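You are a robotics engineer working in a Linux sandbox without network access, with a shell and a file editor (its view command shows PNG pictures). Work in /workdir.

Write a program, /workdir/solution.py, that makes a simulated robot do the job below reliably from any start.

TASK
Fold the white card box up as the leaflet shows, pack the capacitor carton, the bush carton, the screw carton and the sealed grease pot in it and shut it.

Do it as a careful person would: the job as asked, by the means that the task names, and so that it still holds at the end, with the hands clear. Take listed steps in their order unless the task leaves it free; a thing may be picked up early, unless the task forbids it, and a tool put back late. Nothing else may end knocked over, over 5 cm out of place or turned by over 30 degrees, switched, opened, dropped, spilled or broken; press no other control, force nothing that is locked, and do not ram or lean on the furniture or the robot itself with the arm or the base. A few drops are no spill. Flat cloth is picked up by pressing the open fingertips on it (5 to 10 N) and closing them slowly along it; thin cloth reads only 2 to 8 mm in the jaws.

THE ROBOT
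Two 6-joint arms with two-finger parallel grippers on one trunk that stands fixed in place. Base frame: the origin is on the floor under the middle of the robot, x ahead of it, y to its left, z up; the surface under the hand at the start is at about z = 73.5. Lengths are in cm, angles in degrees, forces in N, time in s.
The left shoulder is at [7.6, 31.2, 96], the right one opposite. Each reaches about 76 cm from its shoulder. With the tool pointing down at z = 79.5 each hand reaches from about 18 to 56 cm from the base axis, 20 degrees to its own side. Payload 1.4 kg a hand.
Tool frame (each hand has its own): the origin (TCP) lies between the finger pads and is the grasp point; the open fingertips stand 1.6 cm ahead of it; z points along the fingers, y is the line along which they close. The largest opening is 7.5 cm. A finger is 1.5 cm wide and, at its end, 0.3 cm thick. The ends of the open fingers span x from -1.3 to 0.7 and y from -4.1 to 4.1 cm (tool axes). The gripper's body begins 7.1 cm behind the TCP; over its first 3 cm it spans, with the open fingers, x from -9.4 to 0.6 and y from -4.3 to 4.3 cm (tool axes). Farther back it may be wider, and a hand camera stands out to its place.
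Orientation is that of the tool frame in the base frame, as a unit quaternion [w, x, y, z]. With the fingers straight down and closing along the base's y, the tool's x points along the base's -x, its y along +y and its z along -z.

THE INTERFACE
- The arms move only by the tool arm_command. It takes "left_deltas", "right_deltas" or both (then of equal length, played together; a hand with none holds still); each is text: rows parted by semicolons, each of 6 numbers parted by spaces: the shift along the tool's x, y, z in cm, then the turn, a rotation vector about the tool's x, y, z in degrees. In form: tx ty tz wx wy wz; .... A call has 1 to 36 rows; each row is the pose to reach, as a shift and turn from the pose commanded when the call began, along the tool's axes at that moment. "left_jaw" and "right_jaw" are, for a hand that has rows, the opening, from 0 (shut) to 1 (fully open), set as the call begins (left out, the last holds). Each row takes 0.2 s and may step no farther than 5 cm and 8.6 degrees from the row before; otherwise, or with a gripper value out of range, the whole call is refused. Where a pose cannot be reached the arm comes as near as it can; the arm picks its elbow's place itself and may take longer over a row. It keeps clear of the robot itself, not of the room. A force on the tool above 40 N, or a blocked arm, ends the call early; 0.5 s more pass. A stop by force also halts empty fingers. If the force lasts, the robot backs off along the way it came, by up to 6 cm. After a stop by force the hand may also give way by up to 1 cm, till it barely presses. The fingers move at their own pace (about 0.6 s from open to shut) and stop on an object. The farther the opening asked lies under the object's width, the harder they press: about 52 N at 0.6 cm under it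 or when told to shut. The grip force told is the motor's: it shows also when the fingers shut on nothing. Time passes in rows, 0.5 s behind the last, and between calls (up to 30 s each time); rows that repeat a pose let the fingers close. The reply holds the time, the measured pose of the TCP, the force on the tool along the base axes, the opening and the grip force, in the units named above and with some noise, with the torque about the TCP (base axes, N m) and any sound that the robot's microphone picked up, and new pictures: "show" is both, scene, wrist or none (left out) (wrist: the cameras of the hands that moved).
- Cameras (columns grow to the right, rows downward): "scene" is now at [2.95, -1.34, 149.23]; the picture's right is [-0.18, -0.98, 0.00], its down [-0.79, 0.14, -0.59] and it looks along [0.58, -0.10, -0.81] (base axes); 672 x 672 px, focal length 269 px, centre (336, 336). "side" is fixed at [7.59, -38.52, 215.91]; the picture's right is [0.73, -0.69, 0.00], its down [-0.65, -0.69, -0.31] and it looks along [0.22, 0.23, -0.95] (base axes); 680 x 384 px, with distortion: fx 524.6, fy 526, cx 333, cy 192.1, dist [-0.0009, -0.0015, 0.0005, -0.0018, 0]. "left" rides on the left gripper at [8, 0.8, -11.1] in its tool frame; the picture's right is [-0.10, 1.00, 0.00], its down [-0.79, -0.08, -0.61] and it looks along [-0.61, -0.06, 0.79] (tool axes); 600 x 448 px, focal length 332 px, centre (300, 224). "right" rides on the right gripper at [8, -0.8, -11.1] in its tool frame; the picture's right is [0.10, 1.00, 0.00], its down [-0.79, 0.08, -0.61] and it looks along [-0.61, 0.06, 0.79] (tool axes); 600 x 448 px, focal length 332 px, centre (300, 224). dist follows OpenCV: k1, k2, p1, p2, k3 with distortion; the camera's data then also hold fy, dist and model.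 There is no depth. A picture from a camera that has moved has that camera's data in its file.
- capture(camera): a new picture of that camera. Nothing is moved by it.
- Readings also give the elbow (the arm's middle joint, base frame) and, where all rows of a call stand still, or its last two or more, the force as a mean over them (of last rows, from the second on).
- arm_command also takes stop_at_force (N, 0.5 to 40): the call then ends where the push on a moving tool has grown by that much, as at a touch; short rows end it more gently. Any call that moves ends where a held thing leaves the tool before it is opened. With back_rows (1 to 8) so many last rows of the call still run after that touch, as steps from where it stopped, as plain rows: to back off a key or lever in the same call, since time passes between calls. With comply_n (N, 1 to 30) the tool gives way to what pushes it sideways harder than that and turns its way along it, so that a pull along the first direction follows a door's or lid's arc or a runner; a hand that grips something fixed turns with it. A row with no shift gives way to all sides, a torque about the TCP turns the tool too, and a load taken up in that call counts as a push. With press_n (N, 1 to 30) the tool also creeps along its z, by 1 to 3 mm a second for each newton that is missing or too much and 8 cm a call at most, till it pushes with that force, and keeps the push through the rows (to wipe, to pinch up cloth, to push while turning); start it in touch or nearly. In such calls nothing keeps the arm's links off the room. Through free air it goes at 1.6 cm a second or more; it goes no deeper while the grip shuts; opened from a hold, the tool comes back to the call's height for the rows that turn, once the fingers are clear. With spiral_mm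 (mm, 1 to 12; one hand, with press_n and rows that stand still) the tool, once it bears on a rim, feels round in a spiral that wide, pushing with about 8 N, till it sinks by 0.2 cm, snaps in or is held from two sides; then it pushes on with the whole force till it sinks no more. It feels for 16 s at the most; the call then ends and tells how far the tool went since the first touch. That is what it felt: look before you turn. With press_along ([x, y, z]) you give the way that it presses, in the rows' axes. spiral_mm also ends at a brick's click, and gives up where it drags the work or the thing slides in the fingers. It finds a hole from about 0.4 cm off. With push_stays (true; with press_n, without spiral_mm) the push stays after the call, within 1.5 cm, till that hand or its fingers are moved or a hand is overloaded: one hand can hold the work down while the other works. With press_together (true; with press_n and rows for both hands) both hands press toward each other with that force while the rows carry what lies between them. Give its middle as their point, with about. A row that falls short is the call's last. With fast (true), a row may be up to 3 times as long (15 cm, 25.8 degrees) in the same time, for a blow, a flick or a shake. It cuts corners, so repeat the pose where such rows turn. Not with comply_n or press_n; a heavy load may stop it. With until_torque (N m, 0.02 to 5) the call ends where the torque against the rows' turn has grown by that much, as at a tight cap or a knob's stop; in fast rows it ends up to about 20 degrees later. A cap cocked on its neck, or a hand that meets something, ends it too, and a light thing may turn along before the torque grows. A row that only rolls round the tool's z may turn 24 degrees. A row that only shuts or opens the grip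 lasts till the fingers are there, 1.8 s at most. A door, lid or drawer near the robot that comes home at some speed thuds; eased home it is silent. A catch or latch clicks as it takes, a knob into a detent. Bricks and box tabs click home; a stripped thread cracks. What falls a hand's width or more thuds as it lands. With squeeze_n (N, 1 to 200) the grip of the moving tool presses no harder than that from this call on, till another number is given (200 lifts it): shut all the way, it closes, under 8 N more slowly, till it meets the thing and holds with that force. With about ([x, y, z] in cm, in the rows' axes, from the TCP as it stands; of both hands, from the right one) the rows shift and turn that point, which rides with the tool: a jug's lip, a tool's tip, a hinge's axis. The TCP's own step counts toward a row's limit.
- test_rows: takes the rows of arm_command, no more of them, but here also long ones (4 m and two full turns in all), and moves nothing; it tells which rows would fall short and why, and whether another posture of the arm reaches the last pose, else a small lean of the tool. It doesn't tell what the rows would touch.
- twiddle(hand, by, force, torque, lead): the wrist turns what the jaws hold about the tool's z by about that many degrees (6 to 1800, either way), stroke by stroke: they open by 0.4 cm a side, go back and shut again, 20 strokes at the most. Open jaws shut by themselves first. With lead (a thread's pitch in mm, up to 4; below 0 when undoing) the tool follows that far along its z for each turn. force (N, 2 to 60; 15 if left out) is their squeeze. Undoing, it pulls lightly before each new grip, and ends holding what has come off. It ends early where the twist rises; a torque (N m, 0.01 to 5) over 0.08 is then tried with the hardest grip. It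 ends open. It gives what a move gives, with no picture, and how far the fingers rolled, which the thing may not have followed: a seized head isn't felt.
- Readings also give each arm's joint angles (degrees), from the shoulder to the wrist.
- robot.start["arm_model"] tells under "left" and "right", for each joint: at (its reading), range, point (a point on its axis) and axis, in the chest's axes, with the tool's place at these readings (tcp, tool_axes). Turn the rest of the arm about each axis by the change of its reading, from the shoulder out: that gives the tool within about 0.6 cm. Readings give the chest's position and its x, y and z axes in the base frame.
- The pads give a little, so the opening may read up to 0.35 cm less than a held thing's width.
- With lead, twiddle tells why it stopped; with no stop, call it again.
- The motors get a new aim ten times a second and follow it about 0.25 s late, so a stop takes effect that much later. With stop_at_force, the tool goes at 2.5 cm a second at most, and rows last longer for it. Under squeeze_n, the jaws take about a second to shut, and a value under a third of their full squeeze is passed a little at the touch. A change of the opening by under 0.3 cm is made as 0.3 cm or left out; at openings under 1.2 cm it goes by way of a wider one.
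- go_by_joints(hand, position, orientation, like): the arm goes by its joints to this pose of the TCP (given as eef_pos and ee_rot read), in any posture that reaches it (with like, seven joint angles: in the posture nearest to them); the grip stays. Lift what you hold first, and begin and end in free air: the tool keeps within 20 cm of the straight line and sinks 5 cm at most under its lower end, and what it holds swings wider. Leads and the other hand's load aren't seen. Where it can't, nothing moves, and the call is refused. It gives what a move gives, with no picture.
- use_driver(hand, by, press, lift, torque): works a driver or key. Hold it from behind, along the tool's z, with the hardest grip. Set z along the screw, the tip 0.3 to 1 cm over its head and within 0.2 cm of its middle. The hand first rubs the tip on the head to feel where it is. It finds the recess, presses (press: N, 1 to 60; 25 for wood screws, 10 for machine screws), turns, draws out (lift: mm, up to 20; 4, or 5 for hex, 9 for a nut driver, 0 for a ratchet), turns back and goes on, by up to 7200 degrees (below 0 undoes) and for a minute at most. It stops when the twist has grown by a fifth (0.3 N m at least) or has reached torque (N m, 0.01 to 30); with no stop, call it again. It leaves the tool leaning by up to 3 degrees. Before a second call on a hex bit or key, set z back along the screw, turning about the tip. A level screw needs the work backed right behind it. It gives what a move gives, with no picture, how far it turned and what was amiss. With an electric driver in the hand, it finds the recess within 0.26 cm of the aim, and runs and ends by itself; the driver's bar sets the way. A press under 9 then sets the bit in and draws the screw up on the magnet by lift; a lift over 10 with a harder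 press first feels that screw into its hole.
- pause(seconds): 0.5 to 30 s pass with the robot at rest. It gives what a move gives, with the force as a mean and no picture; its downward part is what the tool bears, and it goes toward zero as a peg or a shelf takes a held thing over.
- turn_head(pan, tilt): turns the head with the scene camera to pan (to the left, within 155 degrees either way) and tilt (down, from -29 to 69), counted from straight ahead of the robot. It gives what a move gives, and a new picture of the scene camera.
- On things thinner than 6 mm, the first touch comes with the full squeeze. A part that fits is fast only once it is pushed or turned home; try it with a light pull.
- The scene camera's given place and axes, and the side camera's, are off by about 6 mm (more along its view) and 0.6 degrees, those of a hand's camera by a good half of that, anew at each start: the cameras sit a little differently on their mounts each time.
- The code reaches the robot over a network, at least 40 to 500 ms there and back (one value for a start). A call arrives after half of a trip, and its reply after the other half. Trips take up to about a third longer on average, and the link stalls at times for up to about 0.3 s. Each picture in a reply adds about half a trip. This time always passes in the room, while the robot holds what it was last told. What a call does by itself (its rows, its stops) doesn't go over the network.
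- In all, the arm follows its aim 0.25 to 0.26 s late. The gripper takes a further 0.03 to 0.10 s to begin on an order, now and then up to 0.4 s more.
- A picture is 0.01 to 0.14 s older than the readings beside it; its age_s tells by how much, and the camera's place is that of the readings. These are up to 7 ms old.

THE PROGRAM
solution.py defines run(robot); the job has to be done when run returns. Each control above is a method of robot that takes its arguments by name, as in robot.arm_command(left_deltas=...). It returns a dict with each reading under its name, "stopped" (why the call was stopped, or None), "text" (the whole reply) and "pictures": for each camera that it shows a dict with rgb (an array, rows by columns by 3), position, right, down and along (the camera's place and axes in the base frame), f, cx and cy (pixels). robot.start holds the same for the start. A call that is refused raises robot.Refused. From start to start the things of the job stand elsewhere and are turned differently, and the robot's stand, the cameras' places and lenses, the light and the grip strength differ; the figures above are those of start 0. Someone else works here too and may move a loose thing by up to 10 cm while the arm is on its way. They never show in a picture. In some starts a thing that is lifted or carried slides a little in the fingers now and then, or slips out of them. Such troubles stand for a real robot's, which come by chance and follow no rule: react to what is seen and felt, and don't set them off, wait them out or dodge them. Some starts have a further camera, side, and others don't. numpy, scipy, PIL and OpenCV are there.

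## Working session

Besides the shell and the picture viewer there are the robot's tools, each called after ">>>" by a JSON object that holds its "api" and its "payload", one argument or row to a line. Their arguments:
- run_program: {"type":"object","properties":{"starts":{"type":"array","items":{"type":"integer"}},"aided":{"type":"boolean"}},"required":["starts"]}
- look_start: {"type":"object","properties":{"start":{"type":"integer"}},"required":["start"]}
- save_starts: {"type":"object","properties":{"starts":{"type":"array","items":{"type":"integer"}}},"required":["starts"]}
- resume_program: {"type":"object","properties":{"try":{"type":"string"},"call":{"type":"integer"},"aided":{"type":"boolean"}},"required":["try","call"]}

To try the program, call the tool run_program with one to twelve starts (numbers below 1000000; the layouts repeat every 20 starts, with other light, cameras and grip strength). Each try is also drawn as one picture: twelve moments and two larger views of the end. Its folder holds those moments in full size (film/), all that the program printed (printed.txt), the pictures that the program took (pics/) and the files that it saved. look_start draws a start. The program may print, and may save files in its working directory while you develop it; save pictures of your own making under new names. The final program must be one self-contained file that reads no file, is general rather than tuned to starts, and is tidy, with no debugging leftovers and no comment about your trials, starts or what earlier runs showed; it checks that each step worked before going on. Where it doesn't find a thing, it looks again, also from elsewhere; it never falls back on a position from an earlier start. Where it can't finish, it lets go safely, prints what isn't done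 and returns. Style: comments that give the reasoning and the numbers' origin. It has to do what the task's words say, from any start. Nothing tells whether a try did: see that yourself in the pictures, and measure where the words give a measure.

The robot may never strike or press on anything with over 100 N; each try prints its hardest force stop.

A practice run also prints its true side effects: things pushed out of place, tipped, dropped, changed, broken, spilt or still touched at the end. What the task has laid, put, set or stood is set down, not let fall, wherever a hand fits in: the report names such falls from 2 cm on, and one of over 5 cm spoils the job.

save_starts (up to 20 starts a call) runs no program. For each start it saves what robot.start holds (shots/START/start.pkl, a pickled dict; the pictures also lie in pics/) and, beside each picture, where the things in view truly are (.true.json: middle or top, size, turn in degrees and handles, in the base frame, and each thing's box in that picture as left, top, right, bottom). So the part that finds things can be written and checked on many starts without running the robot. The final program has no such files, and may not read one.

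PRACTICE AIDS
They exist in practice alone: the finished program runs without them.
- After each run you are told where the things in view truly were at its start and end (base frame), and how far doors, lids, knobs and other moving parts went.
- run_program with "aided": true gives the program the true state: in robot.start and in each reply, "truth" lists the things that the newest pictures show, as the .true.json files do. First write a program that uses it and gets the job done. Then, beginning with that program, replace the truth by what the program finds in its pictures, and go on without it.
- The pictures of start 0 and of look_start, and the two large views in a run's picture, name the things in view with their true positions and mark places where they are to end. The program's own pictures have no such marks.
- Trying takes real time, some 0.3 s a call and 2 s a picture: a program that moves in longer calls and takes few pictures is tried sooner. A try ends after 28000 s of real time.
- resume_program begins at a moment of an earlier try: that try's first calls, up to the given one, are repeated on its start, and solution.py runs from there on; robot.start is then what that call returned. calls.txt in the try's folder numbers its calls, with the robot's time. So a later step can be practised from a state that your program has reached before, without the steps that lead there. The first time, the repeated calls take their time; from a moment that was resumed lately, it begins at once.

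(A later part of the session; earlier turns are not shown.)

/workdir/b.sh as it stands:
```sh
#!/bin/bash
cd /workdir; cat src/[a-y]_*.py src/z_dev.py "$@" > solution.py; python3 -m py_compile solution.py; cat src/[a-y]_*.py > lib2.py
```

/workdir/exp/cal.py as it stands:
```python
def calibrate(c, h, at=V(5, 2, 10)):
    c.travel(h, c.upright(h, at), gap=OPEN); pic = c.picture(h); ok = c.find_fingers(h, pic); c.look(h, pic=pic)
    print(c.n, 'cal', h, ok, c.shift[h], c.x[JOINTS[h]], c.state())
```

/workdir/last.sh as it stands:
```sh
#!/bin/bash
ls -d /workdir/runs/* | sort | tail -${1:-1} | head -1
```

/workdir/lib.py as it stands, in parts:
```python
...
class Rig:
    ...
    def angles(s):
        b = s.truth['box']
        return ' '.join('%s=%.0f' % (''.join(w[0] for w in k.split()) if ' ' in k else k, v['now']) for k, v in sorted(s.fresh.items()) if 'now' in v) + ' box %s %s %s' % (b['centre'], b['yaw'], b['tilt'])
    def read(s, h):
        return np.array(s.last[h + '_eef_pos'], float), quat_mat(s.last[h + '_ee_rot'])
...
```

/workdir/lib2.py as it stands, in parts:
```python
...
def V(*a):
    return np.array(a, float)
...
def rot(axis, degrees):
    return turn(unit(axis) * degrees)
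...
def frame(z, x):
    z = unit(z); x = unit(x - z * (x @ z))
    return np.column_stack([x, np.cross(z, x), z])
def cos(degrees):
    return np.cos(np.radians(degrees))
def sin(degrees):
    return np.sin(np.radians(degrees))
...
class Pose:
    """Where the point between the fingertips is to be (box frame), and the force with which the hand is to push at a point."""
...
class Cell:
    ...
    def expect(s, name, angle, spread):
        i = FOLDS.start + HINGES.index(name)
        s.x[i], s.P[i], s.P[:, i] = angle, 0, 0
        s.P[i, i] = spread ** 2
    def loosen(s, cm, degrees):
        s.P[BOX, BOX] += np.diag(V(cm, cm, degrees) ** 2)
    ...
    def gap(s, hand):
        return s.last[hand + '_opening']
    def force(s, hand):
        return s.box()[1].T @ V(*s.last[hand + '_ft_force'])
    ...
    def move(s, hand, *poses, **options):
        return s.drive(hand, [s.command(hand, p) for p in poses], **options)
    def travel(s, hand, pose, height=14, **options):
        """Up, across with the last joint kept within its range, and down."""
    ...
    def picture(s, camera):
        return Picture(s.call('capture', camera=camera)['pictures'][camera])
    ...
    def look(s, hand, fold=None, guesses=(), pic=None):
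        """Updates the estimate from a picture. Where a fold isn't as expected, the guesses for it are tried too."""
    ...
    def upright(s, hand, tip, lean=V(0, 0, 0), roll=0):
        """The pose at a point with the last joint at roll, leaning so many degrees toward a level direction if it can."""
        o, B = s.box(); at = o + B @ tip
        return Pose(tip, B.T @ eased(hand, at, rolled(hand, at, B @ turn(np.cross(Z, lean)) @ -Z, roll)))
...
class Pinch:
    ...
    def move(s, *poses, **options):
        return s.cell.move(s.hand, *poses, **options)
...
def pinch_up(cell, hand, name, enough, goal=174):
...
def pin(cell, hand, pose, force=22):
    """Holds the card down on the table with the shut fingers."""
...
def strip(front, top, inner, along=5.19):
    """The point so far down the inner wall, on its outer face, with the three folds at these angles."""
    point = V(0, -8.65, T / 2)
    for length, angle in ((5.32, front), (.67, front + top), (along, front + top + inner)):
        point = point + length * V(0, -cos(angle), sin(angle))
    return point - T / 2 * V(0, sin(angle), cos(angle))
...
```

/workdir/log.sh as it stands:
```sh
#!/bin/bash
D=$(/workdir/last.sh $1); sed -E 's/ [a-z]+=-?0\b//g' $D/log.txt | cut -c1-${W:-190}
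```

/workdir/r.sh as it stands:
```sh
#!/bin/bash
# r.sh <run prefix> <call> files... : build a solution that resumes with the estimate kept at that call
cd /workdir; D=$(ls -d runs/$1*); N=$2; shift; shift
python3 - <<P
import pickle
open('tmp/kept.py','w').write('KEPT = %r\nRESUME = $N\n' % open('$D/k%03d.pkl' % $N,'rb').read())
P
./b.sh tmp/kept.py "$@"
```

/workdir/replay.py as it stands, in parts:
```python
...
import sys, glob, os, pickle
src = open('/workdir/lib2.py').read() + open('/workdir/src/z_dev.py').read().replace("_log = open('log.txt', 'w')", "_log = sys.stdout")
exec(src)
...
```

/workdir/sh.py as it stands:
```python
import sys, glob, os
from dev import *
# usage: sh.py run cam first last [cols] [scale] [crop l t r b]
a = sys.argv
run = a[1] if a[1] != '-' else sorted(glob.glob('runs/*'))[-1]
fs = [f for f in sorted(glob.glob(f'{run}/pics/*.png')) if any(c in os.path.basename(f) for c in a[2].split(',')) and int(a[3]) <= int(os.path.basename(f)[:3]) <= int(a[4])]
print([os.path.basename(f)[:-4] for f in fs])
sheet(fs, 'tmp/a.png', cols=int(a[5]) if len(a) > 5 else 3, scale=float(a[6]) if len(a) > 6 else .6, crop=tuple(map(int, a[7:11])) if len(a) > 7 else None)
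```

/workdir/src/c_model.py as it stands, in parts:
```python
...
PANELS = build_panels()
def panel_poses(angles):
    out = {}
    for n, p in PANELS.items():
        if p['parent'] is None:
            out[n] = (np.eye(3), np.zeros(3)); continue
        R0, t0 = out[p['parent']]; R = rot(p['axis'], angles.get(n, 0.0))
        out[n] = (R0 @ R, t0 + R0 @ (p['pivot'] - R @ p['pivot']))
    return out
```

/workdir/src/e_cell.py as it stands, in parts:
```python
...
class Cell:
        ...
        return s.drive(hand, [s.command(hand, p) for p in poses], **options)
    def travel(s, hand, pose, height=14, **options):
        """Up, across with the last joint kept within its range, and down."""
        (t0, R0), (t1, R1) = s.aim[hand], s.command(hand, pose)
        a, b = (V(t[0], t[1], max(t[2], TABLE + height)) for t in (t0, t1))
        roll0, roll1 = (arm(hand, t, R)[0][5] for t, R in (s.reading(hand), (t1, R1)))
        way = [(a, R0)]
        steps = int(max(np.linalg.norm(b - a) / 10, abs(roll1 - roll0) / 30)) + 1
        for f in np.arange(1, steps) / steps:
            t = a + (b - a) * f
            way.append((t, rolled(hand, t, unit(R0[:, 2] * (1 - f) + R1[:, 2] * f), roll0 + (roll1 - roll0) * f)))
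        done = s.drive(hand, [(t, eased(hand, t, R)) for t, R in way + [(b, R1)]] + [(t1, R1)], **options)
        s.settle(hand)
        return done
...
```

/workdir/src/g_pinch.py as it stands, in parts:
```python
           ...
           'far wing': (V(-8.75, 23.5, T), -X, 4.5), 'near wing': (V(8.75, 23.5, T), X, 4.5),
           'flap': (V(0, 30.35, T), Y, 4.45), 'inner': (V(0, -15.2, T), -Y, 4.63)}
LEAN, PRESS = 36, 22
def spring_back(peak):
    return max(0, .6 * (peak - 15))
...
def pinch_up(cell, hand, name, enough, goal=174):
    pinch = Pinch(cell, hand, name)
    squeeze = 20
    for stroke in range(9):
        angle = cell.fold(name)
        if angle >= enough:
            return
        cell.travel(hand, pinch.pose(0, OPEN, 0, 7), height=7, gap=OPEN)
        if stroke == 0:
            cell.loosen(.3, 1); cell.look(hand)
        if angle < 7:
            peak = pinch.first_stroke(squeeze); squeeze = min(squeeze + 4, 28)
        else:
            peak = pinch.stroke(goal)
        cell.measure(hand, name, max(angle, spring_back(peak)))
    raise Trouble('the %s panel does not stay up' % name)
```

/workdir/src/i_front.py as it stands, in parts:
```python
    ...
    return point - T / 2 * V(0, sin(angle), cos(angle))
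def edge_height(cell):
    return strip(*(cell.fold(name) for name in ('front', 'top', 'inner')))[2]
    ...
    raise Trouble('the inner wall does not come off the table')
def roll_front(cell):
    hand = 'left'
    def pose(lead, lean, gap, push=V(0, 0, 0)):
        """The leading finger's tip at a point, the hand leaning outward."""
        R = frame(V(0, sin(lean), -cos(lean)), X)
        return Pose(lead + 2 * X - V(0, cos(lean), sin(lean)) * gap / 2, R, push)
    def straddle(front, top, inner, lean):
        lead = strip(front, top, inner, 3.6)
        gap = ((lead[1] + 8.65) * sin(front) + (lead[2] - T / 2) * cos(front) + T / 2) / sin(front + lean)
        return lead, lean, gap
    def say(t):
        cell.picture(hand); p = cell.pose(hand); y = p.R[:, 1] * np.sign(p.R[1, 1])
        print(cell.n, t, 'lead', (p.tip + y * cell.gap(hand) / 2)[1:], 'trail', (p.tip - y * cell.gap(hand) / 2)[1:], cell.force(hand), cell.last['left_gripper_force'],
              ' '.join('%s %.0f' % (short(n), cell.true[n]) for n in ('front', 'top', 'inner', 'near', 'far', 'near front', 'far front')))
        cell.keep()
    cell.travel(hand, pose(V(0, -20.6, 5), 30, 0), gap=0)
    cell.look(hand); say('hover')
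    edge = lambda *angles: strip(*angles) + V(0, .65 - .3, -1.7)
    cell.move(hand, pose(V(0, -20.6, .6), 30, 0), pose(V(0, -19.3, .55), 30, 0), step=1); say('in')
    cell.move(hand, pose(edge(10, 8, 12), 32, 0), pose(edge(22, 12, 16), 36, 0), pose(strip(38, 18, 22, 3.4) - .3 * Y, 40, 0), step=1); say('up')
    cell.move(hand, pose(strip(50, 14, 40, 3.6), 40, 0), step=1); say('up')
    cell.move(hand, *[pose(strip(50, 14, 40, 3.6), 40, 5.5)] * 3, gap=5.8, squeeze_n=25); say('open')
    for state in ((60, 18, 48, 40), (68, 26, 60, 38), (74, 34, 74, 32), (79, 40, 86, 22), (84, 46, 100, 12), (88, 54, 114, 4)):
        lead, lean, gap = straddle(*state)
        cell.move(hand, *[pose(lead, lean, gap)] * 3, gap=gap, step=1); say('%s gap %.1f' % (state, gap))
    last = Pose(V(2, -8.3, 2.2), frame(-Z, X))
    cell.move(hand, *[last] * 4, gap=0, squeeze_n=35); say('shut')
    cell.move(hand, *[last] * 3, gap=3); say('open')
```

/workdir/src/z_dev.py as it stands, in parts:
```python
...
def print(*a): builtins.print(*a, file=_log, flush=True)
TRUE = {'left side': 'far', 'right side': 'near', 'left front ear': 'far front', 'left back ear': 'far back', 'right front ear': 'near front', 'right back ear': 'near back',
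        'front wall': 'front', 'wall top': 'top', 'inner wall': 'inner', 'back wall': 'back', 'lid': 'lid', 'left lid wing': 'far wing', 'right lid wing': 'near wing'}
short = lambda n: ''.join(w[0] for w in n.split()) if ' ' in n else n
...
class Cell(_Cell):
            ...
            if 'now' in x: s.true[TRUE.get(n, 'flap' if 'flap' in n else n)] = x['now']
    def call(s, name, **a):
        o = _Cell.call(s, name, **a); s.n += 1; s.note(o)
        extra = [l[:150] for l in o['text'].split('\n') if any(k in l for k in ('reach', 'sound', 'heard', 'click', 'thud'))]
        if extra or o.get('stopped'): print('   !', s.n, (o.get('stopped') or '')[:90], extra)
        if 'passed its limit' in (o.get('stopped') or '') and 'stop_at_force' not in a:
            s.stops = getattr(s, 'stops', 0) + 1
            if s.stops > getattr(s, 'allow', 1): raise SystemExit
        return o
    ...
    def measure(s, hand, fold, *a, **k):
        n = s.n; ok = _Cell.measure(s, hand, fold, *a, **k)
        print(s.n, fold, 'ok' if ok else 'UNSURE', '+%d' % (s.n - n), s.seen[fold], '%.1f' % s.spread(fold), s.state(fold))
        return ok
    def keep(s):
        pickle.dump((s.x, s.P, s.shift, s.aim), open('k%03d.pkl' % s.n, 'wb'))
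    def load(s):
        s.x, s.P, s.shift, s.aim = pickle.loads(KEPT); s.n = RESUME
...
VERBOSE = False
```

>>> {"api": "resume_program", "payload": {
  "try": "042_start5",
  "call": 191,
  "aided": true
}}

```text
start 5: the program ran to its end; ended at 393 s after 29 calls; force stops 0; side effects: kitbox is still touched; kitbox front is still touched; kitbox inner is still touched; kitbox left back ear is still touched; picture: runs/044_start5/film.png
truly, at the start (base frame, cm): white card box middle [41.6, -18.5, 73.6], turned -171.0 degrees; capacitor carton middle [58.9, 30.7, 75.8], turned -7.0 degrees; white card box inside top [41.6, -18.7, 73.8], turned -171.0 degrees; bush carton middle [65.2, 24.0, 75.7], turned -7.0 degrees; screw carton middle [57.6, 19.8, 75.6], turned -7.0 degrees; sealed grease pot middle [64.0, 14.0, 75.7], turned -7.0 degrees; white card box right front ear middle [28.1, -9.2, 73.6], turned to -0.0 degrees (shut 90.0, open 0.0); white card box front wall middle [39.8, -7.3, 73.6], turned to -0.0 degrees (shut 90.0, open 0.0); white card box wall top middle [39.3, -4.4, 73.6], turned to -0.0 degrees (shut 90.0, open 0.0); white card box inner wall middle [38.9, -1.5, 73.6], turned to -0.0 degrees (shut 90.0, open 0.0); white card box right side middle [29.9, -20.4, 73.6], turned to 0.0 degrees (shut 90.0, open 0.0); white card box left front ear middle [51.4, -5.6, 73.6], turned to -0.0 degrees (shut 90.0, open 0.0); white card box left side middle [53.2, -16.7, 73.6], turned to 0.0 degrees (shut 90.0, open 0.0); white card box right back ear middle [31.7, -31.5, 73.6], turned to 0.0 degrees (shut 90.0, open 0.0); white card box back wall middle [43.3, -29.7, 73.6], turned to -0.0 degrees (shut 90.0, open 0.0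); white card box left back ear middle [55.0, -27.8, 73.6], turned to 0.0 degrees (shut 90.0, open 0.0)
truly, at the end (base frame, cm): white card box middle [40.5, -19.9, 73.6], turned -167.0 degrees; capacitor carton middle [58.9, 30.7, 75.8], turned -7.0 degrees; white card box inside top [40.5, -20.1, 73.8], turned -167.0 degrees; bush carton middle [65.2, 24.0, 75.7], turned -7.0 degrees; screw carton middle [57.6, 19.8, 75.6], turned -7.0 degrees; sealed grease pot middle [64.0, 14.0, 75.7], turned -7.0 degrees; white card box front wall middle [38.6, -12.1, 76.3], turned to 102.7 degrees (shut 90.0, open 0.0); white card box inner wall middle [39.1, -14.3, 76.4], turned to 68.4 degrees (shut 90.0, open 0.0); white card box wall top middle [38.8, -13.0, 78.8], turned to 76.2 degrees (shut 90.0, open 0.0); white card box right back ear middle [35.0, -29.7, 77.3], turned to 91.6 degrees (shut 90.0, open 0.0); white card box right front ear middle [29.7, -16.9, 76.3], turned to 169.6 degrees (shut 90.0, open 0.0); white card box right side middle [30.5, -22.3, 76.1], turned to 64.7 degrees (shut 90.0, open 0.0); white card box back wall middle [43.1, -30.9, 73.7], turned to 0.0 degrees (shut 90.0, open 0.0); white card box left back ear middle [49.6, -26.5, 77.2], turned to 85.6 degrees (shut 90.0, open 0.0); white card box left front ear middle [48.6, -12.4, 76.3], turned to 170.4 degrees (shut 90.0, open 0.0); white card box left side middle [50.3, -17.5, 76.1], turned to 68.8 degrees (shut 90.0, open 0.0)
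truly, parts that move: white card box right front ear turns from 90 (shut) to 0 (open) degrees: -0 at the start, -0 to 169.6 on the way, 169.6 at the end; white card box front wall turns from 90 (shut) to 0 (open) degrees: -0 at the start, -1.1 to 106.1 on the way, 102.7 at the end; white card box wall top turns from 90 (shut) to 0 (open) degrees: -0 at the start, -1.5 to 76.2 on the way, 76.2 at the end; white card box inner wall turns from 90 (shut) to 0 (open) degrees: -0 at the start, -0 to 68.4 on the way, 68.4 at the end; white card box right side turns from 90 (shut) to 0 (open) degrees: 0 at the start, 0 to 67.8 on the way, 64.7 at the end; white card box left front ear turns from 90 (shut) to 0 (open) degrees: -0 at the start, -0 to 170.4 on the way, 170.4 at the end; white card box left side turns from 90 (shut) to 0 (open) degrees: 0 at the start, 0 to 76.1 on the way, 68.8 at the end; white card box right back ear turns from 90 (shut) to 0 (open) degrees: 0 at the start, 0 to 91.7 on the way, 91.6 at the end
```

```bash
cd /workdir && W=200 ./log.sh; python3 sh.py - left 0 999 4 .5
```

```text
193 pin right [ 1.23  2.8  21.  ] sink 0.00 [2.49 2.52 0.16]
196 hover lead [-20.47   5.1 ] trail [-20.47   5.1 ] [ 0.48 -1.54  2.1 ] 37.2 front 0 top -1 inner 14 near 66 far 76 nf 93 ff 90
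198 in lead [-19.62   0.41] trail [-19.62   0.41] [ 1.46 -5.03  1.7 ] 37.6 front 0 top -2 inner 13 near 66 far 76 nf 93 ff 90
200 up lead [-15.31   6.5 ] trail [-15.31   6.5 ] [-4.11  0.39 -1.6 ] 37.6 front 21 top 12 inner 44 near 66 far 76 nf 93 ff 90
202 up lead [-12.24   7.99] trail [-12.24   7.99] [ 2.12 -7.12  1.5 ] 37.3 front 48 top 11 inner 42 near 66 far 76 nf 93 ff 90
204 open lead [-11.93   8.1 ] trail [-16.4    4.52] [-1.59  1.17 -1.2 ] 0.1 front 56 top 7 inner 34 near 66 far 76 nf 93 ff 90
206 (60, 18, 48, 40) gap 3.6 lead [-9.72  8.23] trail [-12.51   5.95] [-0.51 -2.34  1.4 ] 0.1 front 73 top 6 inner 32 near 66 far 76 nf 93 ff 90
208 (68, 26, 60, 38) gap 4.2 lead [-7.15  8.03] trail [-10.39   5.38] [ 2.12 -4.35  3.7 ] 0.3 front 91 top 7 inner 32 near 66 far 76 nf 97 ff 94
210 (74, 34, 74, 32) gap 4.1 lead [-5.61  7.01] trail [-9.08  4.61] [ 1.3  -3.87  5.9 ] 1.4 front 99 top 13 inner 45 near 66 far 71 nf 118 ff 128
212 (79, 40, 86, 22) gap 3.6 lead [-4.87  5.98] trail [-8.04  4.43] [ 0.99 -4.82  8.7 ] 1.5 front 105 top 22 inner 52 near 67 far 69 nf 146 ff 150
214 (84, 46, 100, 12) gap 2.8 lead [-5.02  5.44] trail [-7.74  4.65] [-1.75 -5.66 18.8 ] 5.9 front 106 top 28 inner 55 near 68 far 69 nf 156 ff 158
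216 (88, 54, 114, 4) gap 1.6 lead [-5.28  5.12] trail [-7.84  4.72] [-3.02 -2.1  27.3 ] 22.3 front 106 top 27 inner 56 near 68 far 69 nf 158 ff 158
   ! 217  ["left hand out of reach, approached as far as the arm can: row 4 (row 4: the arm can't take that pose from this posture; short by 0.3 cm and 2.0 degree"]
218 shut lead [-5.9   5.02] trail [-7.75  4.78] [-3.7 -3.8 27.3] 31.4 front 106 top 27 inner 57 near 68 far 69 nf 158 ff 159
   ! 219  ["left hand out of reach, approached as far as the arm can: row 1 (row 1: the arm can't take that pose from this posture; short by 0.7 cm and 2.0 degree"]
220 open lead [-5.99  2.45] trail [-9.05  2.23] [ 0.83 -1.82  8.3 ] 3.6 front 103 top 76 inner 68 near 65 far 69 nf 170 ff 170
['236_left', '237_left', '239_left', '241_left', '243_left', '245_left', '247_left', '250_left', '252_left', '254_left', '256_left', '258_left', '260_left', '262_left']
```

View /workdir/tmp/a.png

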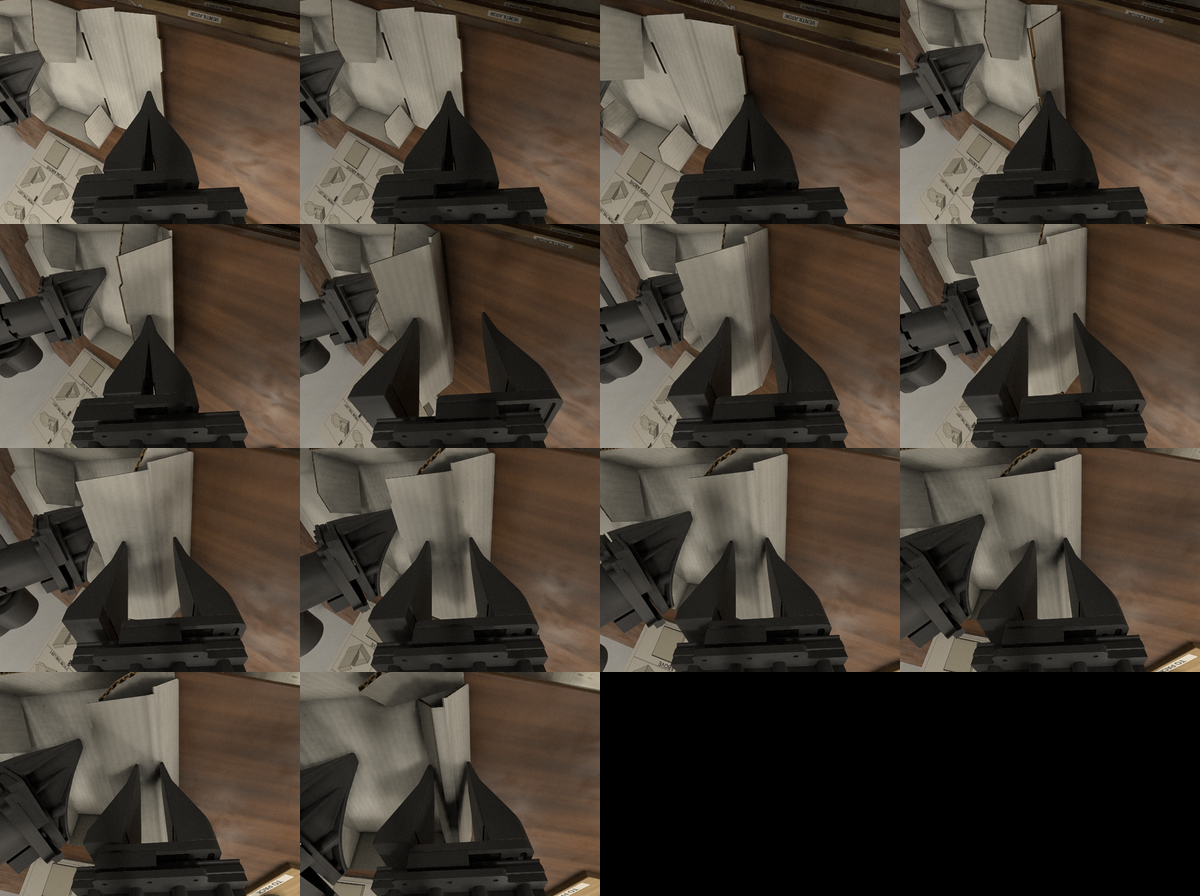

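```bash
cd /workdir
ls runs/040*/k*.pkl | tail -3; tail -6 runs/040*/log.txt | cut -c1-170; head -3 runs/040*/calls.txt; tail -2 runs/040*/calls.txt
python3 - <<'P'
s=open('src/c_model.py').read()
s=s.replace('''def panel_poses(angles):
    out = {}
''','''def panel_poses(angles):
    """The wall top is too narrow to be seen by itself, so the angle given for the inner wall is that of both creases together."""
    out = {}; angles = dict(angles, inner=angles['inner'] - angles['top'])
''').replace("angles.get(n, 0.0)","angles[n]")
open('src/c_model.py','w').write(s)
s=open('src/z_dev.py').read()
s=s.replace('''    def call(s, name, **a):''','''        if 'inner' in [TRUE.get(x['name'].replace('white card box', '').strip()) for x in t or []]: s.true['inner'] += s.true.get('top', 0)
    def call(s, name, **a):''')
open('src/z_dev.py','w').write(s)
s=open('src/g_pinch.py').read()
s=s.replace("'inner': (V(0, -15.2, T), -Y, 4.63)","'inner': (V(1.5, -14.4, T), -Y, 5.43)")
s=s.replace('''        cell.measure(hand, name, max(angle, spring_back(peak)))
''','''        expected = max(angle, spring_back(peak))
        if name == 'inner':
            expected = max(angle, expected - 6); cell.expect('top', expected / 2, 8); cell.expect('front', 0, 1)
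        cell.measure(hand, name, expected)
''')
open('src/g_pinch.py','w').write(s)
P
```

```text
runs/040_start5/k161.pkl
runs/040_start5/k163.pkl
runs/040_start5/k164.pkl
146 pin left [ 2.09 -2.94 24.1 ] sink 0.00 [  6.92 -18.49   0.14]
152 clamp [0.96 0.23 0.1 ] 1.15 [nf 85/92 nb 85/93 far 68/85 ff 0/167 fb 85/96] boxerr 0.3 0.1 -0.3 m99
157 near back ok +1 (11, 12) 1.3 [nf 85/92 nb 95/93 ff 85/90 fb 85/96] boxerr 0.2 -0.2 -0.1 m117
160 near front ok +3 (15, 16) 0.8 [nf 92/92 fb 85/96] boxerr 0.2 -0.1 -0.4 m112
163 far back ok +3 (17, 20) 0.7 [fb 96/96] boxerr 0.2 -0.0 -0.5 m128
164 far front ok +1 (17, 19) 0.8 [ff 89/90] boxerr 0.3 -0.0 -0.4 m128
1 2.4 s arm_command
2 2.5 s capture
3 6.6 s arm_command
163 317.0 s capture
164 317.3 s capture
```

```bash
cd /workdir && cat > exp/p4.py <<'P'
def run(robot):
    global VERBOSE
    c = Cell(robot); c.load(); c.allow = 3
    _say = Pinch.say
    def say(s, t, v=None):
        c.picture('right') if t[:2] in ('le', 'to') else None
        print(c.n, t, c.force('right'), c.gap('right'), ' '.join('%s %.0f' % (short(n), c.true.get(n, -99)) for n in ('front', 'top', 'inner', 'near', 'far', 'near front', 'far front')))
    Pinch.say = say
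    pinch_up(c, 'right', 'inner', 55, 138)
    c.keep()
P
./r.sh 040 164 exp/cal.py exp/p4.py
```

```text
(no output)
```

>>> {"api": "resume_program", "payload": {
  "try": "040_start5",
  "call": 164,
  "aided": true
}}

```text
start 5: the program ran to its end; ended at 428 s after 91 calls; force stops 0; side effects: none; picture: runs/045_start5/film.png
truly, at the start (base frame, cm): white card box middle [41.6, -18.5, 73.6], turned -171.0 degrees; capacitor carton middle [58.9, 30.7, 75.8], turned -7.0 degrees; white card box inside top [41.6, -18.7, 73.8], turned -171.0 degrees; bush carton middle [65.2, 24.0, 75.7], turned -7.0 degrees; screw carton middle [57.6, 19.8, 75.6], turned -7.0 degrees; sealed grease pot middle [64.0, 14.0, 75.7], turned -7.0 degrees; white card box right front ear middle [28.1, -9.2, 73.6], turned to -0.0 degrees (shut 90.0, open 0.0); white card box front wall middle [39.8, -7.3, 73.6], turned to -0.0 degrees (shut 90.0, open 0.0); white card box wall top middle [39.3, -4.4, 73.6], turned to -0.0 degrees (shut 90.0, open 0.0); white card box inner wall middle [38.9, -1.5, 73.6], turned to -0.0 degrees (shut 90.0, open 0.0); white card box right side middle [29.9, -20.4, 73.6], turned to 0.0 degrees (shut 90.0, open 0.0); white card box left front ear middle [51.4, -5.6, 73.6], turned to -0.0 degrees (shut 90.0, open 0.0); white card box left side middle [53.2, -16.7, 73.6], turned to 0.0 degrees (shut 90.0, open 0.0); white card box right back ear middle [31.7, -31.5, 73.6], turned to 0.0 degrees (shut 90.0, open 0.0); white card box back wall middle [43.3, -29.7, 73.6], turned to -0.0 degrees (shut 90.0, open 0.0); white card box left back ear middle [55.0, -27.8, 73.6], turned to 0.0 degrees (shut 90.0, open 0.0)
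truly, at the end (base frame, cm): white card box middle [42.8, -19.7, 73.7], turned -162.0 degrees; capacitor carton middle [58.9, 30.7, 75.8], turned -7.0 degrees; white card box inside top [42.8, -19.9, 73.8], turned -162.0 degrees; bush carton middle [65.2, 24.0, 75.7], turned -7.0 degrees; screw carton middle [57.6, 19.8, 75.6], turned -7.0 degrees; sealed grease pot middle [64.0, 14.0, 75.7], turned -7.0 degrees; white card box right front ear middle [33.0, -14.2, 77.3], turned to 92.1 degrees (shut 90.0, open 0.0); white card box front wall middle [39.3, -8.9, 73.6], turned to 0.0 degrees (shut 90.0, open 0.0); white card box left front ear middle [47.0, -9.6, 77.0], turned to 89.7 degrees (shut 90.0, open 0.0); white card box inner wall middle [37.9, -4.8, 76.1], turned to 64.2 degrees (shut 90.0, open 0.0); white card box wall top middle [38.4, -6.1, 73.7], turned to 2.5 degrees (shut 90.0, open 0.0); white card box right side middle [33.0, -22.9, 76.1], turned to 65.1 degrees (shut 90.0, open 0.0); white card box left side middle [52.2, -16.6, 76.2], turned to 73.0 degrees (shut 90.0, open 0.0); white card box right back ear middle [38.1, -29.8, 77.3], turned to 92.8 degrees (shut 90.0, open 0.0); white card box left back ear middle [52.0, -25.1, 77.0], turned to 95.6 degrees (shut 90.0, open 0.0); white card box back wall middle [46.3, -30.5, 73.7], turned to -0.0 degrees (shut 90.0, open 0.0)
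truly, parts that move: white card box right front ear turns from 90 (shut) to 0 (open) degrees: -0 at the start, -1 to 172 on the way, 92.1 at the end; white card box front wall turns from 90 (shut) to 0 (open) degrees: -0 at the start, -0.1 to -0 on the way, 0 at the end; white card box wall top turns from 90 (shut) to 0 (open) degrees: -0 at the start, -0.1 to 13.7 on the way, 2.5 at the end; white card box inner wall turns from 90 (shut) to 0 (open) degrees: -0 at the start, -0 to 127.6 on the way, 64.2 at the end; white card box right side turns from 90 (shut) to 0 (open) degrees: 0 at the start, 0 to 89.1 on the way, 65.1 at the end; white card box left front ear turns from 90 (shut) to 0 (open) degrees: -0 at the start, -0 to 166.6 on the way, 89.7 at the end; white card box left side turns from 90 (shut) to 0 (open) degrees: 0 at the start, 0 to 90.5 on the way, 73 at the end; white card box right back ear turns from 90 (shut) to 0 (open) degrees: 0 at the start, -1 to 169.9 on the way, 92.8 at the end
```

```bash
cd /workdir && W=150 ./log.sh
```

```text
168 down a=1.0 sink 0.00 [-0.42 -7.24 28.4 ] 7.16 front -0 top 0 inner 0 near 65 far 69 nf 92 ff 90
171 level -1.8 [ 0.47 -0.19 28.6 ] 7.16 front -0 top 0 inner 0 near 65 far 69 nf 92 ff 90
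172 shut [ 0.57 -3.56 27.8 ] 6.23 front -0 top 0 inner 1 near 65 far 69 nf 92 ff 90
174 lean [ 6.49 -2.31 28.6 ] 4.93 front -0 top 0 inner 3 near 65 far 77 nf 92 ff 97
176 inner ok +1 (46, 46) 2.6 [top 4/0 inner 3/3 far 70/73] boxerr 0.1 0.1 -0.3 m118
179 down a=1.0 sink 0.00 [-2.66 -6.23 28.7 ] 7.06 front -0 top 1 inner 3 near 65 far 73 nf 92 ff 90
182 level -1.8 [-1.08 -0.96 28.4 ] 7.06 front -0 top 1 inner 3 near 65 far 73 nf 92 ff 90
183 shut [-2.97 -5.01 28.7 ] 5.76 front -0 top 0 inner 3 near 65 far 73 nf 92 ff 90
185 lean [ 4.1  -4.48 27.9 ] 5.18 front -0 top 11 inner 45 near 65 far 78 nf 92 ff 104
187 inner ok +1 (44, 44) 3.1 [top 4/0 inner 11/12 far 70/73] boxerr 0.1 0.2 -0.3 m125
190 down a=1.4 sink 0.00 [-2.05 -5.12 28.9 ] 7.45 front -0 top 0 inner 12 near 65 far 73 nf 92 ff 90
191 shut rise 0.8 [-0.21 -5.92 28.4 ] 6.52 front -0 top 1 inner 12 near 65 far 73 nf 92 ff 90
193 to 34: 18 6.5 [-1.36 -2.61 27.3 ] 6.19 front -0 top 9 inner 36 near 65 far 73 nf 92 ff 90
195 to 57: 37 6.2 [ 0.04 -0.54 24.4 ] 5.69 front -0 top 14 inner 60 near 65 far 73 nf 92 ff 90
197 inner ok +1 (51, 57) 3.1 [top 11/1 inner 22/19 far 70/73] boxerr 0.3 0.1 -0.3 m72
200 down a=1.7 sink 0.00 [ 1.65 -5.04 28.7 ] 7.45 front -0 top 1 inner 19 near 65 far 73 nf 92 ff 90
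201 shut rise 1.7 [-2.21 -5.28 28.  ] 6.7 front -0 top 1 inner 20 near 65 far 73 nf 92 ff 90
203 to 45: 18 6.4 [-0.26 -1.81 27.8 ] 6.12 front -0 top 7 inner 46 near 65 far 73 nf 92 ff 90
205 to 69: 37 5.9 [ 0.11 -0.98 24.9 ] 5.44 front -0 top 10 inner 70 near 65 far 73 nf 92 ff 90
207 inner ok +1 (51, 57) 2.8 [top 14/1 inner 25/28 far 70/73] boxerr 0.4 0.1 -0.3 m74
210 down a=1.8 sink 0.00 [-0.06 -5.44 28.6 ] 7.45 front -0 top 1 inner 28 near 65 far 73 nf 92 ff 90
211 shut rise 2.0 [ 1.05 -5.58 27.6 ] 6.62 front -0 top 1 inner 28 near 65 far 73 nf 92 ff 90
213 to 41: 12 6.5 [ 1.02 -3.37 27.8 ] 6.05 front -0 top 8 inner 51 near 65 far 73 nf 92 ff 90
215 to 58: 25 6.2 [-0.76 -2.38 28.1 ] 5.69 front -0 top 12 inner 68 near 65 far 73 nf 92 ff 90
217 to 75: 37 5.7 [-2.09  0.04 24.  ] 5.29 front -0 top 12 inner 87 near 65 far 73 nf 92 ff 90
219 inner ok +1 (49, 57) 2.3 [top 15/2 inner 33/37 far 70/73] boxerr 0.4 0.0 -0.3 m72
222 down a=2.2 sink 0.00 [-2.  -6.6 28. ] 7.42 front -0 top 2 inner 37 near 65 far 73 nf 92 ff 90
223 shut rise 2.7 [ 0.58 -5.43 28.  ] 6.44 front -0 top 2 inner 40 near 65 far 73 nf 92 ff 90
225 to 51: 12 6.4 [-0.78 -3.43 27.2 ] 5.72 front -0 top 7 inner 62 near 65 far 73 nf 92 ff 90
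227 to 69: 24 5.9 [-0.43 -1.02 28.  ] 5.36 front -0 top 10 inner 78 near 65 far 73 nf 92 ff 90
229 to 87: 37 5.2 [-0.37 -0.83 25.  ] 4.64 front -0 top 13 inner 97 near 65 far 73 nf 92 ff 90
231 inner ok +1 (48, 57) 2.0 [top 18/2 inner 39/42 far 70/73] boxerr 0.5 0.0 -0.3 m69
234 down a=2.5 sink 0.00 [-1.16 -5.93 28.6 ] 7.45 front -0 top 2 inner 42 near 65 far 73 nf 92 ff 90
235 shut rise 3.2 [-0.23 -4.34 28.5 ] 6.44 front -0 top 3 inner 46 near 65 far 73 nf 92 ff 90
237 to 59: 13 6.2 [-1.46 -4.26 28.4 ] 5.72 front -0 top 7 inner 67 near 65 far 73 nf 92 ff 90
239 to 79: 25 5.5 [-0.3  -0.95 28.1 ] 5.08 front -0 top 10 inner 86 near 65 far 73 nf 92 ff 90
241 to 99: 37 4.5 [ 1.98  0.94 26.8 ] 3.96 front -0 top 12 inner 108 near 65 far 73 nf 92 ff 90
243 inner ok +1 (50, 58) 1.4 [top 21/2 inner 47/49 far 70/73] boxerr 0.4 0.0 -0.3 m71
246 down a=3.0 sink 0.00 [-2.29 -6.2  29.  ] 7.42 front -0 top 2 inner 49 near 65 far 73 nf 92 ff 90
247 shut rise 3.7 [-1.37 -6.28 28.9 ] 6.44 front -0 top 2 inner 52 near 65 far 73 nf 92 ff 90
249 to 71: 14 5.9 [-1.1  -3.11 28.  ] 5.44 front -0 top 7 inner 78 near 65 far 73 nf 92 ff 90
251 to 96: 25 4.6 [-1.12 -1.22 27.6 ] 4.0 front -0 top 11 inner 105 near 65 far 73 nf 92 ff 90
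253 to 120: 33 2.8 [ 0.2  -0.69 24.9 ] 2.2 front -0 top 12 inner 139 near 65 far 73 nf 92 ff 90
255 inner ok +1 (36, 41) 1.1 [top 29/2 inner 69/67 far 70/73] boxerr 0.3 0.3 -0.1 m117
```

```bash
cd /workdir
python3 - <<'P'
s=open('src/i_front.py').read()
s=s[:s.index('def edge_height')]+'''def roll_front(cell):
    hand = 'left'
    def pose(lead, lean, gap, push=V(0, 0, 0)):
        """The leading finger's tip at a point, the hand leaning outward."""
        R = rot(X, lean) @ frame(-Z - .3 * X, X)
        return Pose(lead + X - V(0, cos(lean), sin(lean)) * gap / 2, R, push)
    def straddle(front, top, inner, lean):
        lead = strip(front, top, inner, 4)
        gap = ((lead[1] + 8.65) * sin(front) + (lead[2] - T / 2) * cos(front) + T / 2) / sin(front + lean)
        return lead, lean, gap
    def say(t):
        cell.picture(hand); p = cell.pose(hand); y = p.R[:, 1] * np.sign(p.R[1, 1])
        print(cell.n, t, 'lead', (p.tip + y * cell.gap(hand) / 2)[1:], 'trail', (p.tip - y * cell.gap(hand) / 2)[1:], cell.force(hand), cell.last['left_gripper_force'],
              ' '.join('%s %.0f' % (short(n), cell.true[n]) for n in ('front', 'top', 'inner', 'near', 'far', 'near front', 'far front')))
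        cell.keep()
    cell.travel(hand, pose(V(0, -21, 6), 40, 0), gap=0)
    cell.look(hand); say('hover')
    cell.move(hand, pose(V(0, -20.5, 1.8), 40, 0), pose(strip(5, 8, 45, 2.6), 40, 0), step=1); say('in')
    cell.move(hand, pose(strip(20, 10, 48, 2.9), 40, 0), pose(strip(35, 10, 52, 3.3), 40, 0), step=1); say('up')
    cell.move(hand, pose(strip(48, 11, 56, 3.8), 40, 0), step=1); say('up')
    cell.move(hand, *[pose(strip(48, 11, 56, 3.8), 40, g) for g in (0, 2, 4, 5, 5)], gap=5, squeeze_n=25); say('open')
    for state in ((58, 12, 62, 40), (66, 13, 74, 38), (71, 14, 90, 32), (76, 20, 106, 22), (83, 35, 118, 10), (88, 55, 118, 2)):
        lead, lean, gap = straddle(*state)
        cell.move(hand, *[pose(lead, lean, gap)] * 3, gap=gap, step=1); say('%s gap %.1f' % (state, gap))
    last = pose(V(0, -8.3, 2), 0, 0)
    cell.move(hand, *[last] * 4, gap=0, squeeze_n=35); say('shut')
    cell.move(hand, *[pose(V(0, -8.3, 1), 0, 0)] * 2); say('down')
    cell.move(hand, *[last] * 3, gap=3); say('open')
'''
open('src/i_front.py','w').write(s)
P
cat > exp/p4.py <<'P'
def run(robot):
    c = Cell(robot); c.load()
    c.travel('right', c.upright('right', V(0, 4, 10))); c.loosen(.3, 1); c.look('right')
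    pin(c, 'right', Pose(V(3, 2, T), frame(-Z - .45 * Y, X))); c.keep()
    roll_front(c)
P
./r.sh 045 219 exp/cal.py exp/p4.py
```

```text
(no output)
```

>>> {"api": "resume_program", "payload": {
  "try": "045_start5",
  "call": 219,
  "aided": true
}}

```text
start 5: the program ran to its end; ended at 423 s after 33 calls; force stops 0; side effects: kitbox is still touched; kitbox left back ear is still touched; picture: runs/046_start5/film.png
truly, at the start (base frame, cm): white card box middle [41.6, -18.5, 73.6], turned -171.0 degrees; capacitor carton middle [58.9, 30.7, 75.8], turned -7.0 degrees; white card box inside top [41.6, -18.7, 73.8], turned -171.0 degrees; bush carton middle [65.2, 24.0, 75.7], turned -7.0 degrees; screw carton middle [57.6, 19.8, 75.6], turned -7.0 degrees; sealed grease pot middle [64.0, 14.0, 75.7], turned -7.0 degrees; white card box right front ear middle [28.1, -9.2, 73.6], turned to -0.0 degrees (shut 90.0, open 0.0); white card box front wall middle [39.8, -7.3, 73.6], turned to -0.0 degrees (shut 90.0, open 0.0); white card box wall top middle [39.3, -4.4, 73.6], turned to -0.0 degrees (shut 90.0, open 0.0); white card box inner wall middle [38.9, -1.5, 73.6], turned to -0.0 degrees (shut 90.0, open 0.0); white card box right side middle [29.9, -20.4, 73.6], turned to 0.0 degrees (shut 90.0, open 0.0); white card box left front ear middle [51.4, -5.6, 73.6], turned to -0.0 degrees (shut 90.0, open 0.0); white card box left side middle [53.2, -16.7, 73.6], turned to 0.0 degrees (shut 90.0, open 0.0); white card box right back ear middle [31.7, -31.5, 73.6], turned to 0.0 degrees (shut 90.0, open 0.0); white card box back wall middle [43.3, -29.7, 73.6], turned to -0.0 degrees (shut 90.0, open 0.0); white card box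 left back ear middle [55.0, -27.8, 73.6], turned to 0.0 degrees (shut 90.0, open 0.0)
truly, at the end (base frame, cm): white card box middle [43.5, -19.3, 73.6], turned -161.0 degrees; capacitor carton middle [58.9, 30.7, 75.8], turned -7.0 degrees; white card box inside top [43.5, -19.4, 73.8], turned -161.0 degrees; bush carton middle [65.2, 24.0, 75.7], turned -7.0 degrees; screw carton middle [57.6, 19.8, 75.6], turned -7.0 degrees; sealed grease pot middle [64.0, 14.0, 75.7], turned -7.0 degrees; white card box front wall middle [39.9, -8.6, 74.3], turned to 14.6 degrees (shut 90.0, open 0.0); white card box right front ear middle [33.6, -13.9, 77.3], turned to 92.0 degrees (shut 90.0, open 0.0); white card box inner wall middle [39.0, -6.0, 77.8], turned to 81.9 degrees (shut 90.0, open 0.0); white card box wall top middle [38.9, -5.9, 75.1], turned to 2.1 degrees (shut 90.0, open 0.0); white card box right back ear middle [38.9, -29.5, 77.3], turned to 92.8 degrees (shut 90.0, open 0.0); white card box right side middle [33.7, -22.6, 76.1], turned to 65.1 degrees (shut 90.0, open 0.0); white card box left front ear middle [47.2, -9.2, 76.8], turned to 89.6 degrees (shut 90.0, open 0.0); white card box back wall middle [47.1, -30.0, 73.7], turned to 0.0 degrees (shut 90.0, open 0.0); white card box left back ear middle [52.5, -24.7, 76.8], turned to 96.8 degrees (shut 90.0, open 0.0); white card box left side middle [52.6, -16.2, 76.3], turned to 78.6 degrees (shut 90.0, open 0.0)
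truly, parts that move: white card box right front ear turns from 90 (shut) to 0 (open) degrees: -0 at the start, -0 to 92.4 on the way, 92 at the end; white card box front wall turns from 90 (shut) to 0 (open) degrees: -0 at the start, -0.1 to 34.8 on the way, 14.6 at the end; white card box wall top turns from 90 (shut) to 0 (open) degrees: -0 at the start, -0.1 to 13.7 on the way, 2.1 at the end; white card box inner wall turns from 90 (shut) to 0 (open) degrees: -0 at the start, -0 to 152.9 on the way, 81.9 at the end; white card box right side turns from 90 (shut) to 0 (open) degrees: 0 at the start, 0 to 65.1 on the way, 65.1 at the end; white card box left front ear turns from 90 (shut) to 0 (open) degrees: -0 at the start, -0 to 103.5 on the way, 89.6 at the end; white card box left side turns from 90 (shut) to 0 (open) degrees: 0 at the start, 0 to 78.6 on the way, 78.6 at the end; white card box right back ear turns from 90 (shut) to 0 (open) degrees: 0 at the start, 0 to 93.2 on the way, 92.8 at the end
```

```bash
cd /workdir && W=200 ./log.sh; python3 sh.py - left 0 999 5 .45 >/dev/null
```

```text
223 pin right [ 5.26  3.22 24.2 ] sink 0.00 [3.06 2.61 0.18]
226 hover lead [-20.89   6.15] trail [-20.89   6.15] [-0.5  -0.26  2.3 ] 45.2 front 0 top 2 inner 37 near 65 far 78 nf 92 ff 90
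228 in lead [-16.52   2.59] trail [-16.52   2.59] [ 0.5  -4.58  1.7 ] 44.4 front 2 top 6 inner 56 near 65 far 78 nf 92 ff 90
230 up lead [-14.34   5.87] trail [-14.34   5.87] [-0.42 -4.49 -5.  ] 44.7 front 24 top 9 inner 65 near 65 far 78 nf 92 ff 90
232 up lead [-11.77   7.65] trail [-11.77   7.65] [ 0.76 -6.35  0.8 ] 44.8 front 35 top 12 inner 81 near 65 far 78 nf 92 ff 90
234 open lead [-11.33   7.83] trail [-15.21   4.72] [-0.57  0.19  1.2 ] 0.8 front 22 top 5 inner 49 near 65 far 78 nf 92 ff 90
236 (58, 12, 62, 40) gap 4.1 lead [-9.98  7.65] trail [-13.23   5.15] [  2.26 -10.43   5.1 ] 0.7 front 28 top 11 inner 82 near 65 far 78 nf 92 ff 90
238 (66, 13, 74, 38) gap 4.4 lead [-8.58  6.75] trail [-12.21   4.21] [ 1.02 -9.7   4.5 ] 1.6 front 28 top 13 inner 122 near 65 far 78 nf 92 ff 90
240 (71, 14, 90, 32) gap 4.3 lead [-7.07  5.93] trail [-10.9   3.7] [ 1.64 -5.91  2.9 ] 0.1 front 20 top 11 inner 141 near 65 far 78 nf 92 ff 90
242 (76, 20, 106, 22) gap 3.7 lead [-6.53  4.63] trail [-10.01   3.27] [ 0.59 -4.3   2.5 ] 0.5 front 18 top 10 inner 152 near 65 far 78 nf 92 ff 90
244 (83, 35, 118, 10) gap 2.5 lead [-6.98  2.9 ] trail [-9.4  2.5] [ 1.16 -5.75  2.8 ] 0.6 front 16 top 10 inner 163 near 65 far 78 nf 92 ff 90
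246 (88, 55, 118, 2) gap 1.3 lead [-7.58  2.01] trail [-8.95  1.95] [ 2.43 -5.74  0.6 ] 0.0 front 15 top 2 inner 84 near 65 far 78 nf 92 ff 90
248 shut lead [-8.44  1.88] trail [-8.44  1.88] [-1.63  4.01 -0.2 ] 44.5 front 15 top 2 inner 84 near 65 far 79 nf 92 ff 90
250 down lead [-8.41  0.9 ] trail [-8.41  0.9 ] [-1.76  4.58 -0.7 ] 44.3 front 15 top 2 inner 84 near 65 far 79 nf 92 ff 90
252 open lead [-6.87  1.84] trail [-9.86  1.85] [-0.48  2.05 -0.7 ] 0.0 front 15 top 2 inner 84 near 65 far 79 nf 92 ff 90
```

```bash
cd /workdir
python3 - <<'P'
s=open('src/e_cell.py').read()
s=s.replace('''    def travel(s, hand, pose, height=14''','''    def follow(s, hand, pose, push, gap=None, rows=2, **options):
        """One step against a springy load. The wrist gives by about 1 cm for 2.5 N, so the hand's lag tells the push for the next step."""
        s.move(hand, *[Pose(pose.tip, pose.R, push)] * rows, gap=gap, step=1, **options)
        return np.clip(push + 2 * (pose.tip - s.pose(hand).tip), -14, 14)
    def travel(s, hand, pose, height=14''')
open('src/e_cell.py','w').write(s)
s=open('src/i_front.py').read()
s=s[:s.index('def roll_front')]+'''def leaning(lead, lean, gap=0):
    """The leading finger's tip at a point, the hand leaning outward."""
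    return Pose(lead + X - V(0, cos(lean), sin(lean)) * gap / 2, rot(X, lean) @ frame(-Z - .3 * X, X))
def say(cell, t, hand='left'):
    cell.picture(hand); p = cell.pose(hand); y = p.R[:, 1] * np.sign(p.R[1, 1])
    print(cell.n, t, 'lead', (p.tip + y * cell.gap(hand) / 2)[1:], 'trail', (p.tip - y * cell.gap(hand) / 2)[1:], cell.force(hand).round(), round(cell.last['left_gripper_force']),
          ' '.join('%s %.0f' % (short(n), cell.true[n]) for n in ('front', 'top', 'inner', 'near', 'far', 'near front', 'far front')))
    cell.keep()
def raise_front(cell):
    hand = 'left'
    cell.travel(hand, leaning(V(0, -21, 6), 40), gap=0, squeeze_n=15)
    cell.look(hand); say(cell, 'hover')
    cell.move(hand, leaning(V(0, -20.3, 1), 40), leaning(V(0, -15.3, .9), 40), leaning(V(0, -14.2, 1.5), 40), step=1); say(cell, 'in')
    push = V(0, 2, 3)
    for angle in (28, 40, 52, 62, 70, 76, 76):
        push = cell.follow(hand, leaning(V(0, -8.65 - 4.3 * cos(angle) - .45 * sin(angle), .14 + 4.3 * sin(angle) - .45 * cos(angle)), 40), push)
        if angle in (28, 52, 76): say(cell, '%d %s' % (angle, push.round()))
    cell.move(hand, leaning(V(0, -14, 3), 40), leaning(V(0, -18, 5), 40))
def roll_front(cell):
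    hand = 'left'
    def straddle(front, top, inner, lean):
        lead = strip(front, top, inner, 4)
        return lead, lean, ((lead[1] + 8.65) * sin(front) + (lead[2] - T / 2) * cos(front) + T / 2) / sin(front + lean)
    cell.move(hand, leaning(V(0, -19, 8), 40), *[leaning(V(0, -16.5, 8), 40, 4.3)] * 4, gap=4.3, squeeze_n=25); say(cell, 'open')
    push = V(0, 1, 0)
    for state in ((45, 4, 42), (55, 7, 50), (63, 10, 60)):
        push = cell.follow(hand, leaning(strip(*state, 4), 40, 4.3), push); say(cell, '%s %s' % (state, push.round()))
    for state in ((68, 13, 74, 38), (71, 14, 88, 32), (74, 17, 100, 26), (78, 23, 110, 19), (83, 35, 118, 10), (87, 50, 120, 3)):
        lead, lean, gap = straddle(*state)
        push = cell.follow(hand, leaning(lead, lean, gap), push, gap, 3); say(cell, '%s gap %.1f %s' % (state, gap, push.round()))
    last = leaning(V(0, -8.3, 2), 0)
    for _ in range(2):
        push = cell.follow(hand, last, push, 0, 3, squeeze_n=35); say(cell, 'shut')
    push = cell.follow(hand, leaning(V(0, -8.3, 1), 0), push); say(cell, 'down')
    cell.move(hand, *[last] * 3, gap=3); say(cell, 'open')
'''
open('src/i_front.py','w').write(s)
P
cat > exp/p4.py <<'P'
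def run(robot):
    c = Cell(robot); c.load()
    raise_front(c)
    roll_front(c)
P
./r.sh 046 223 exp/cal.py exp/p4.py
```

```text
(no output)
```

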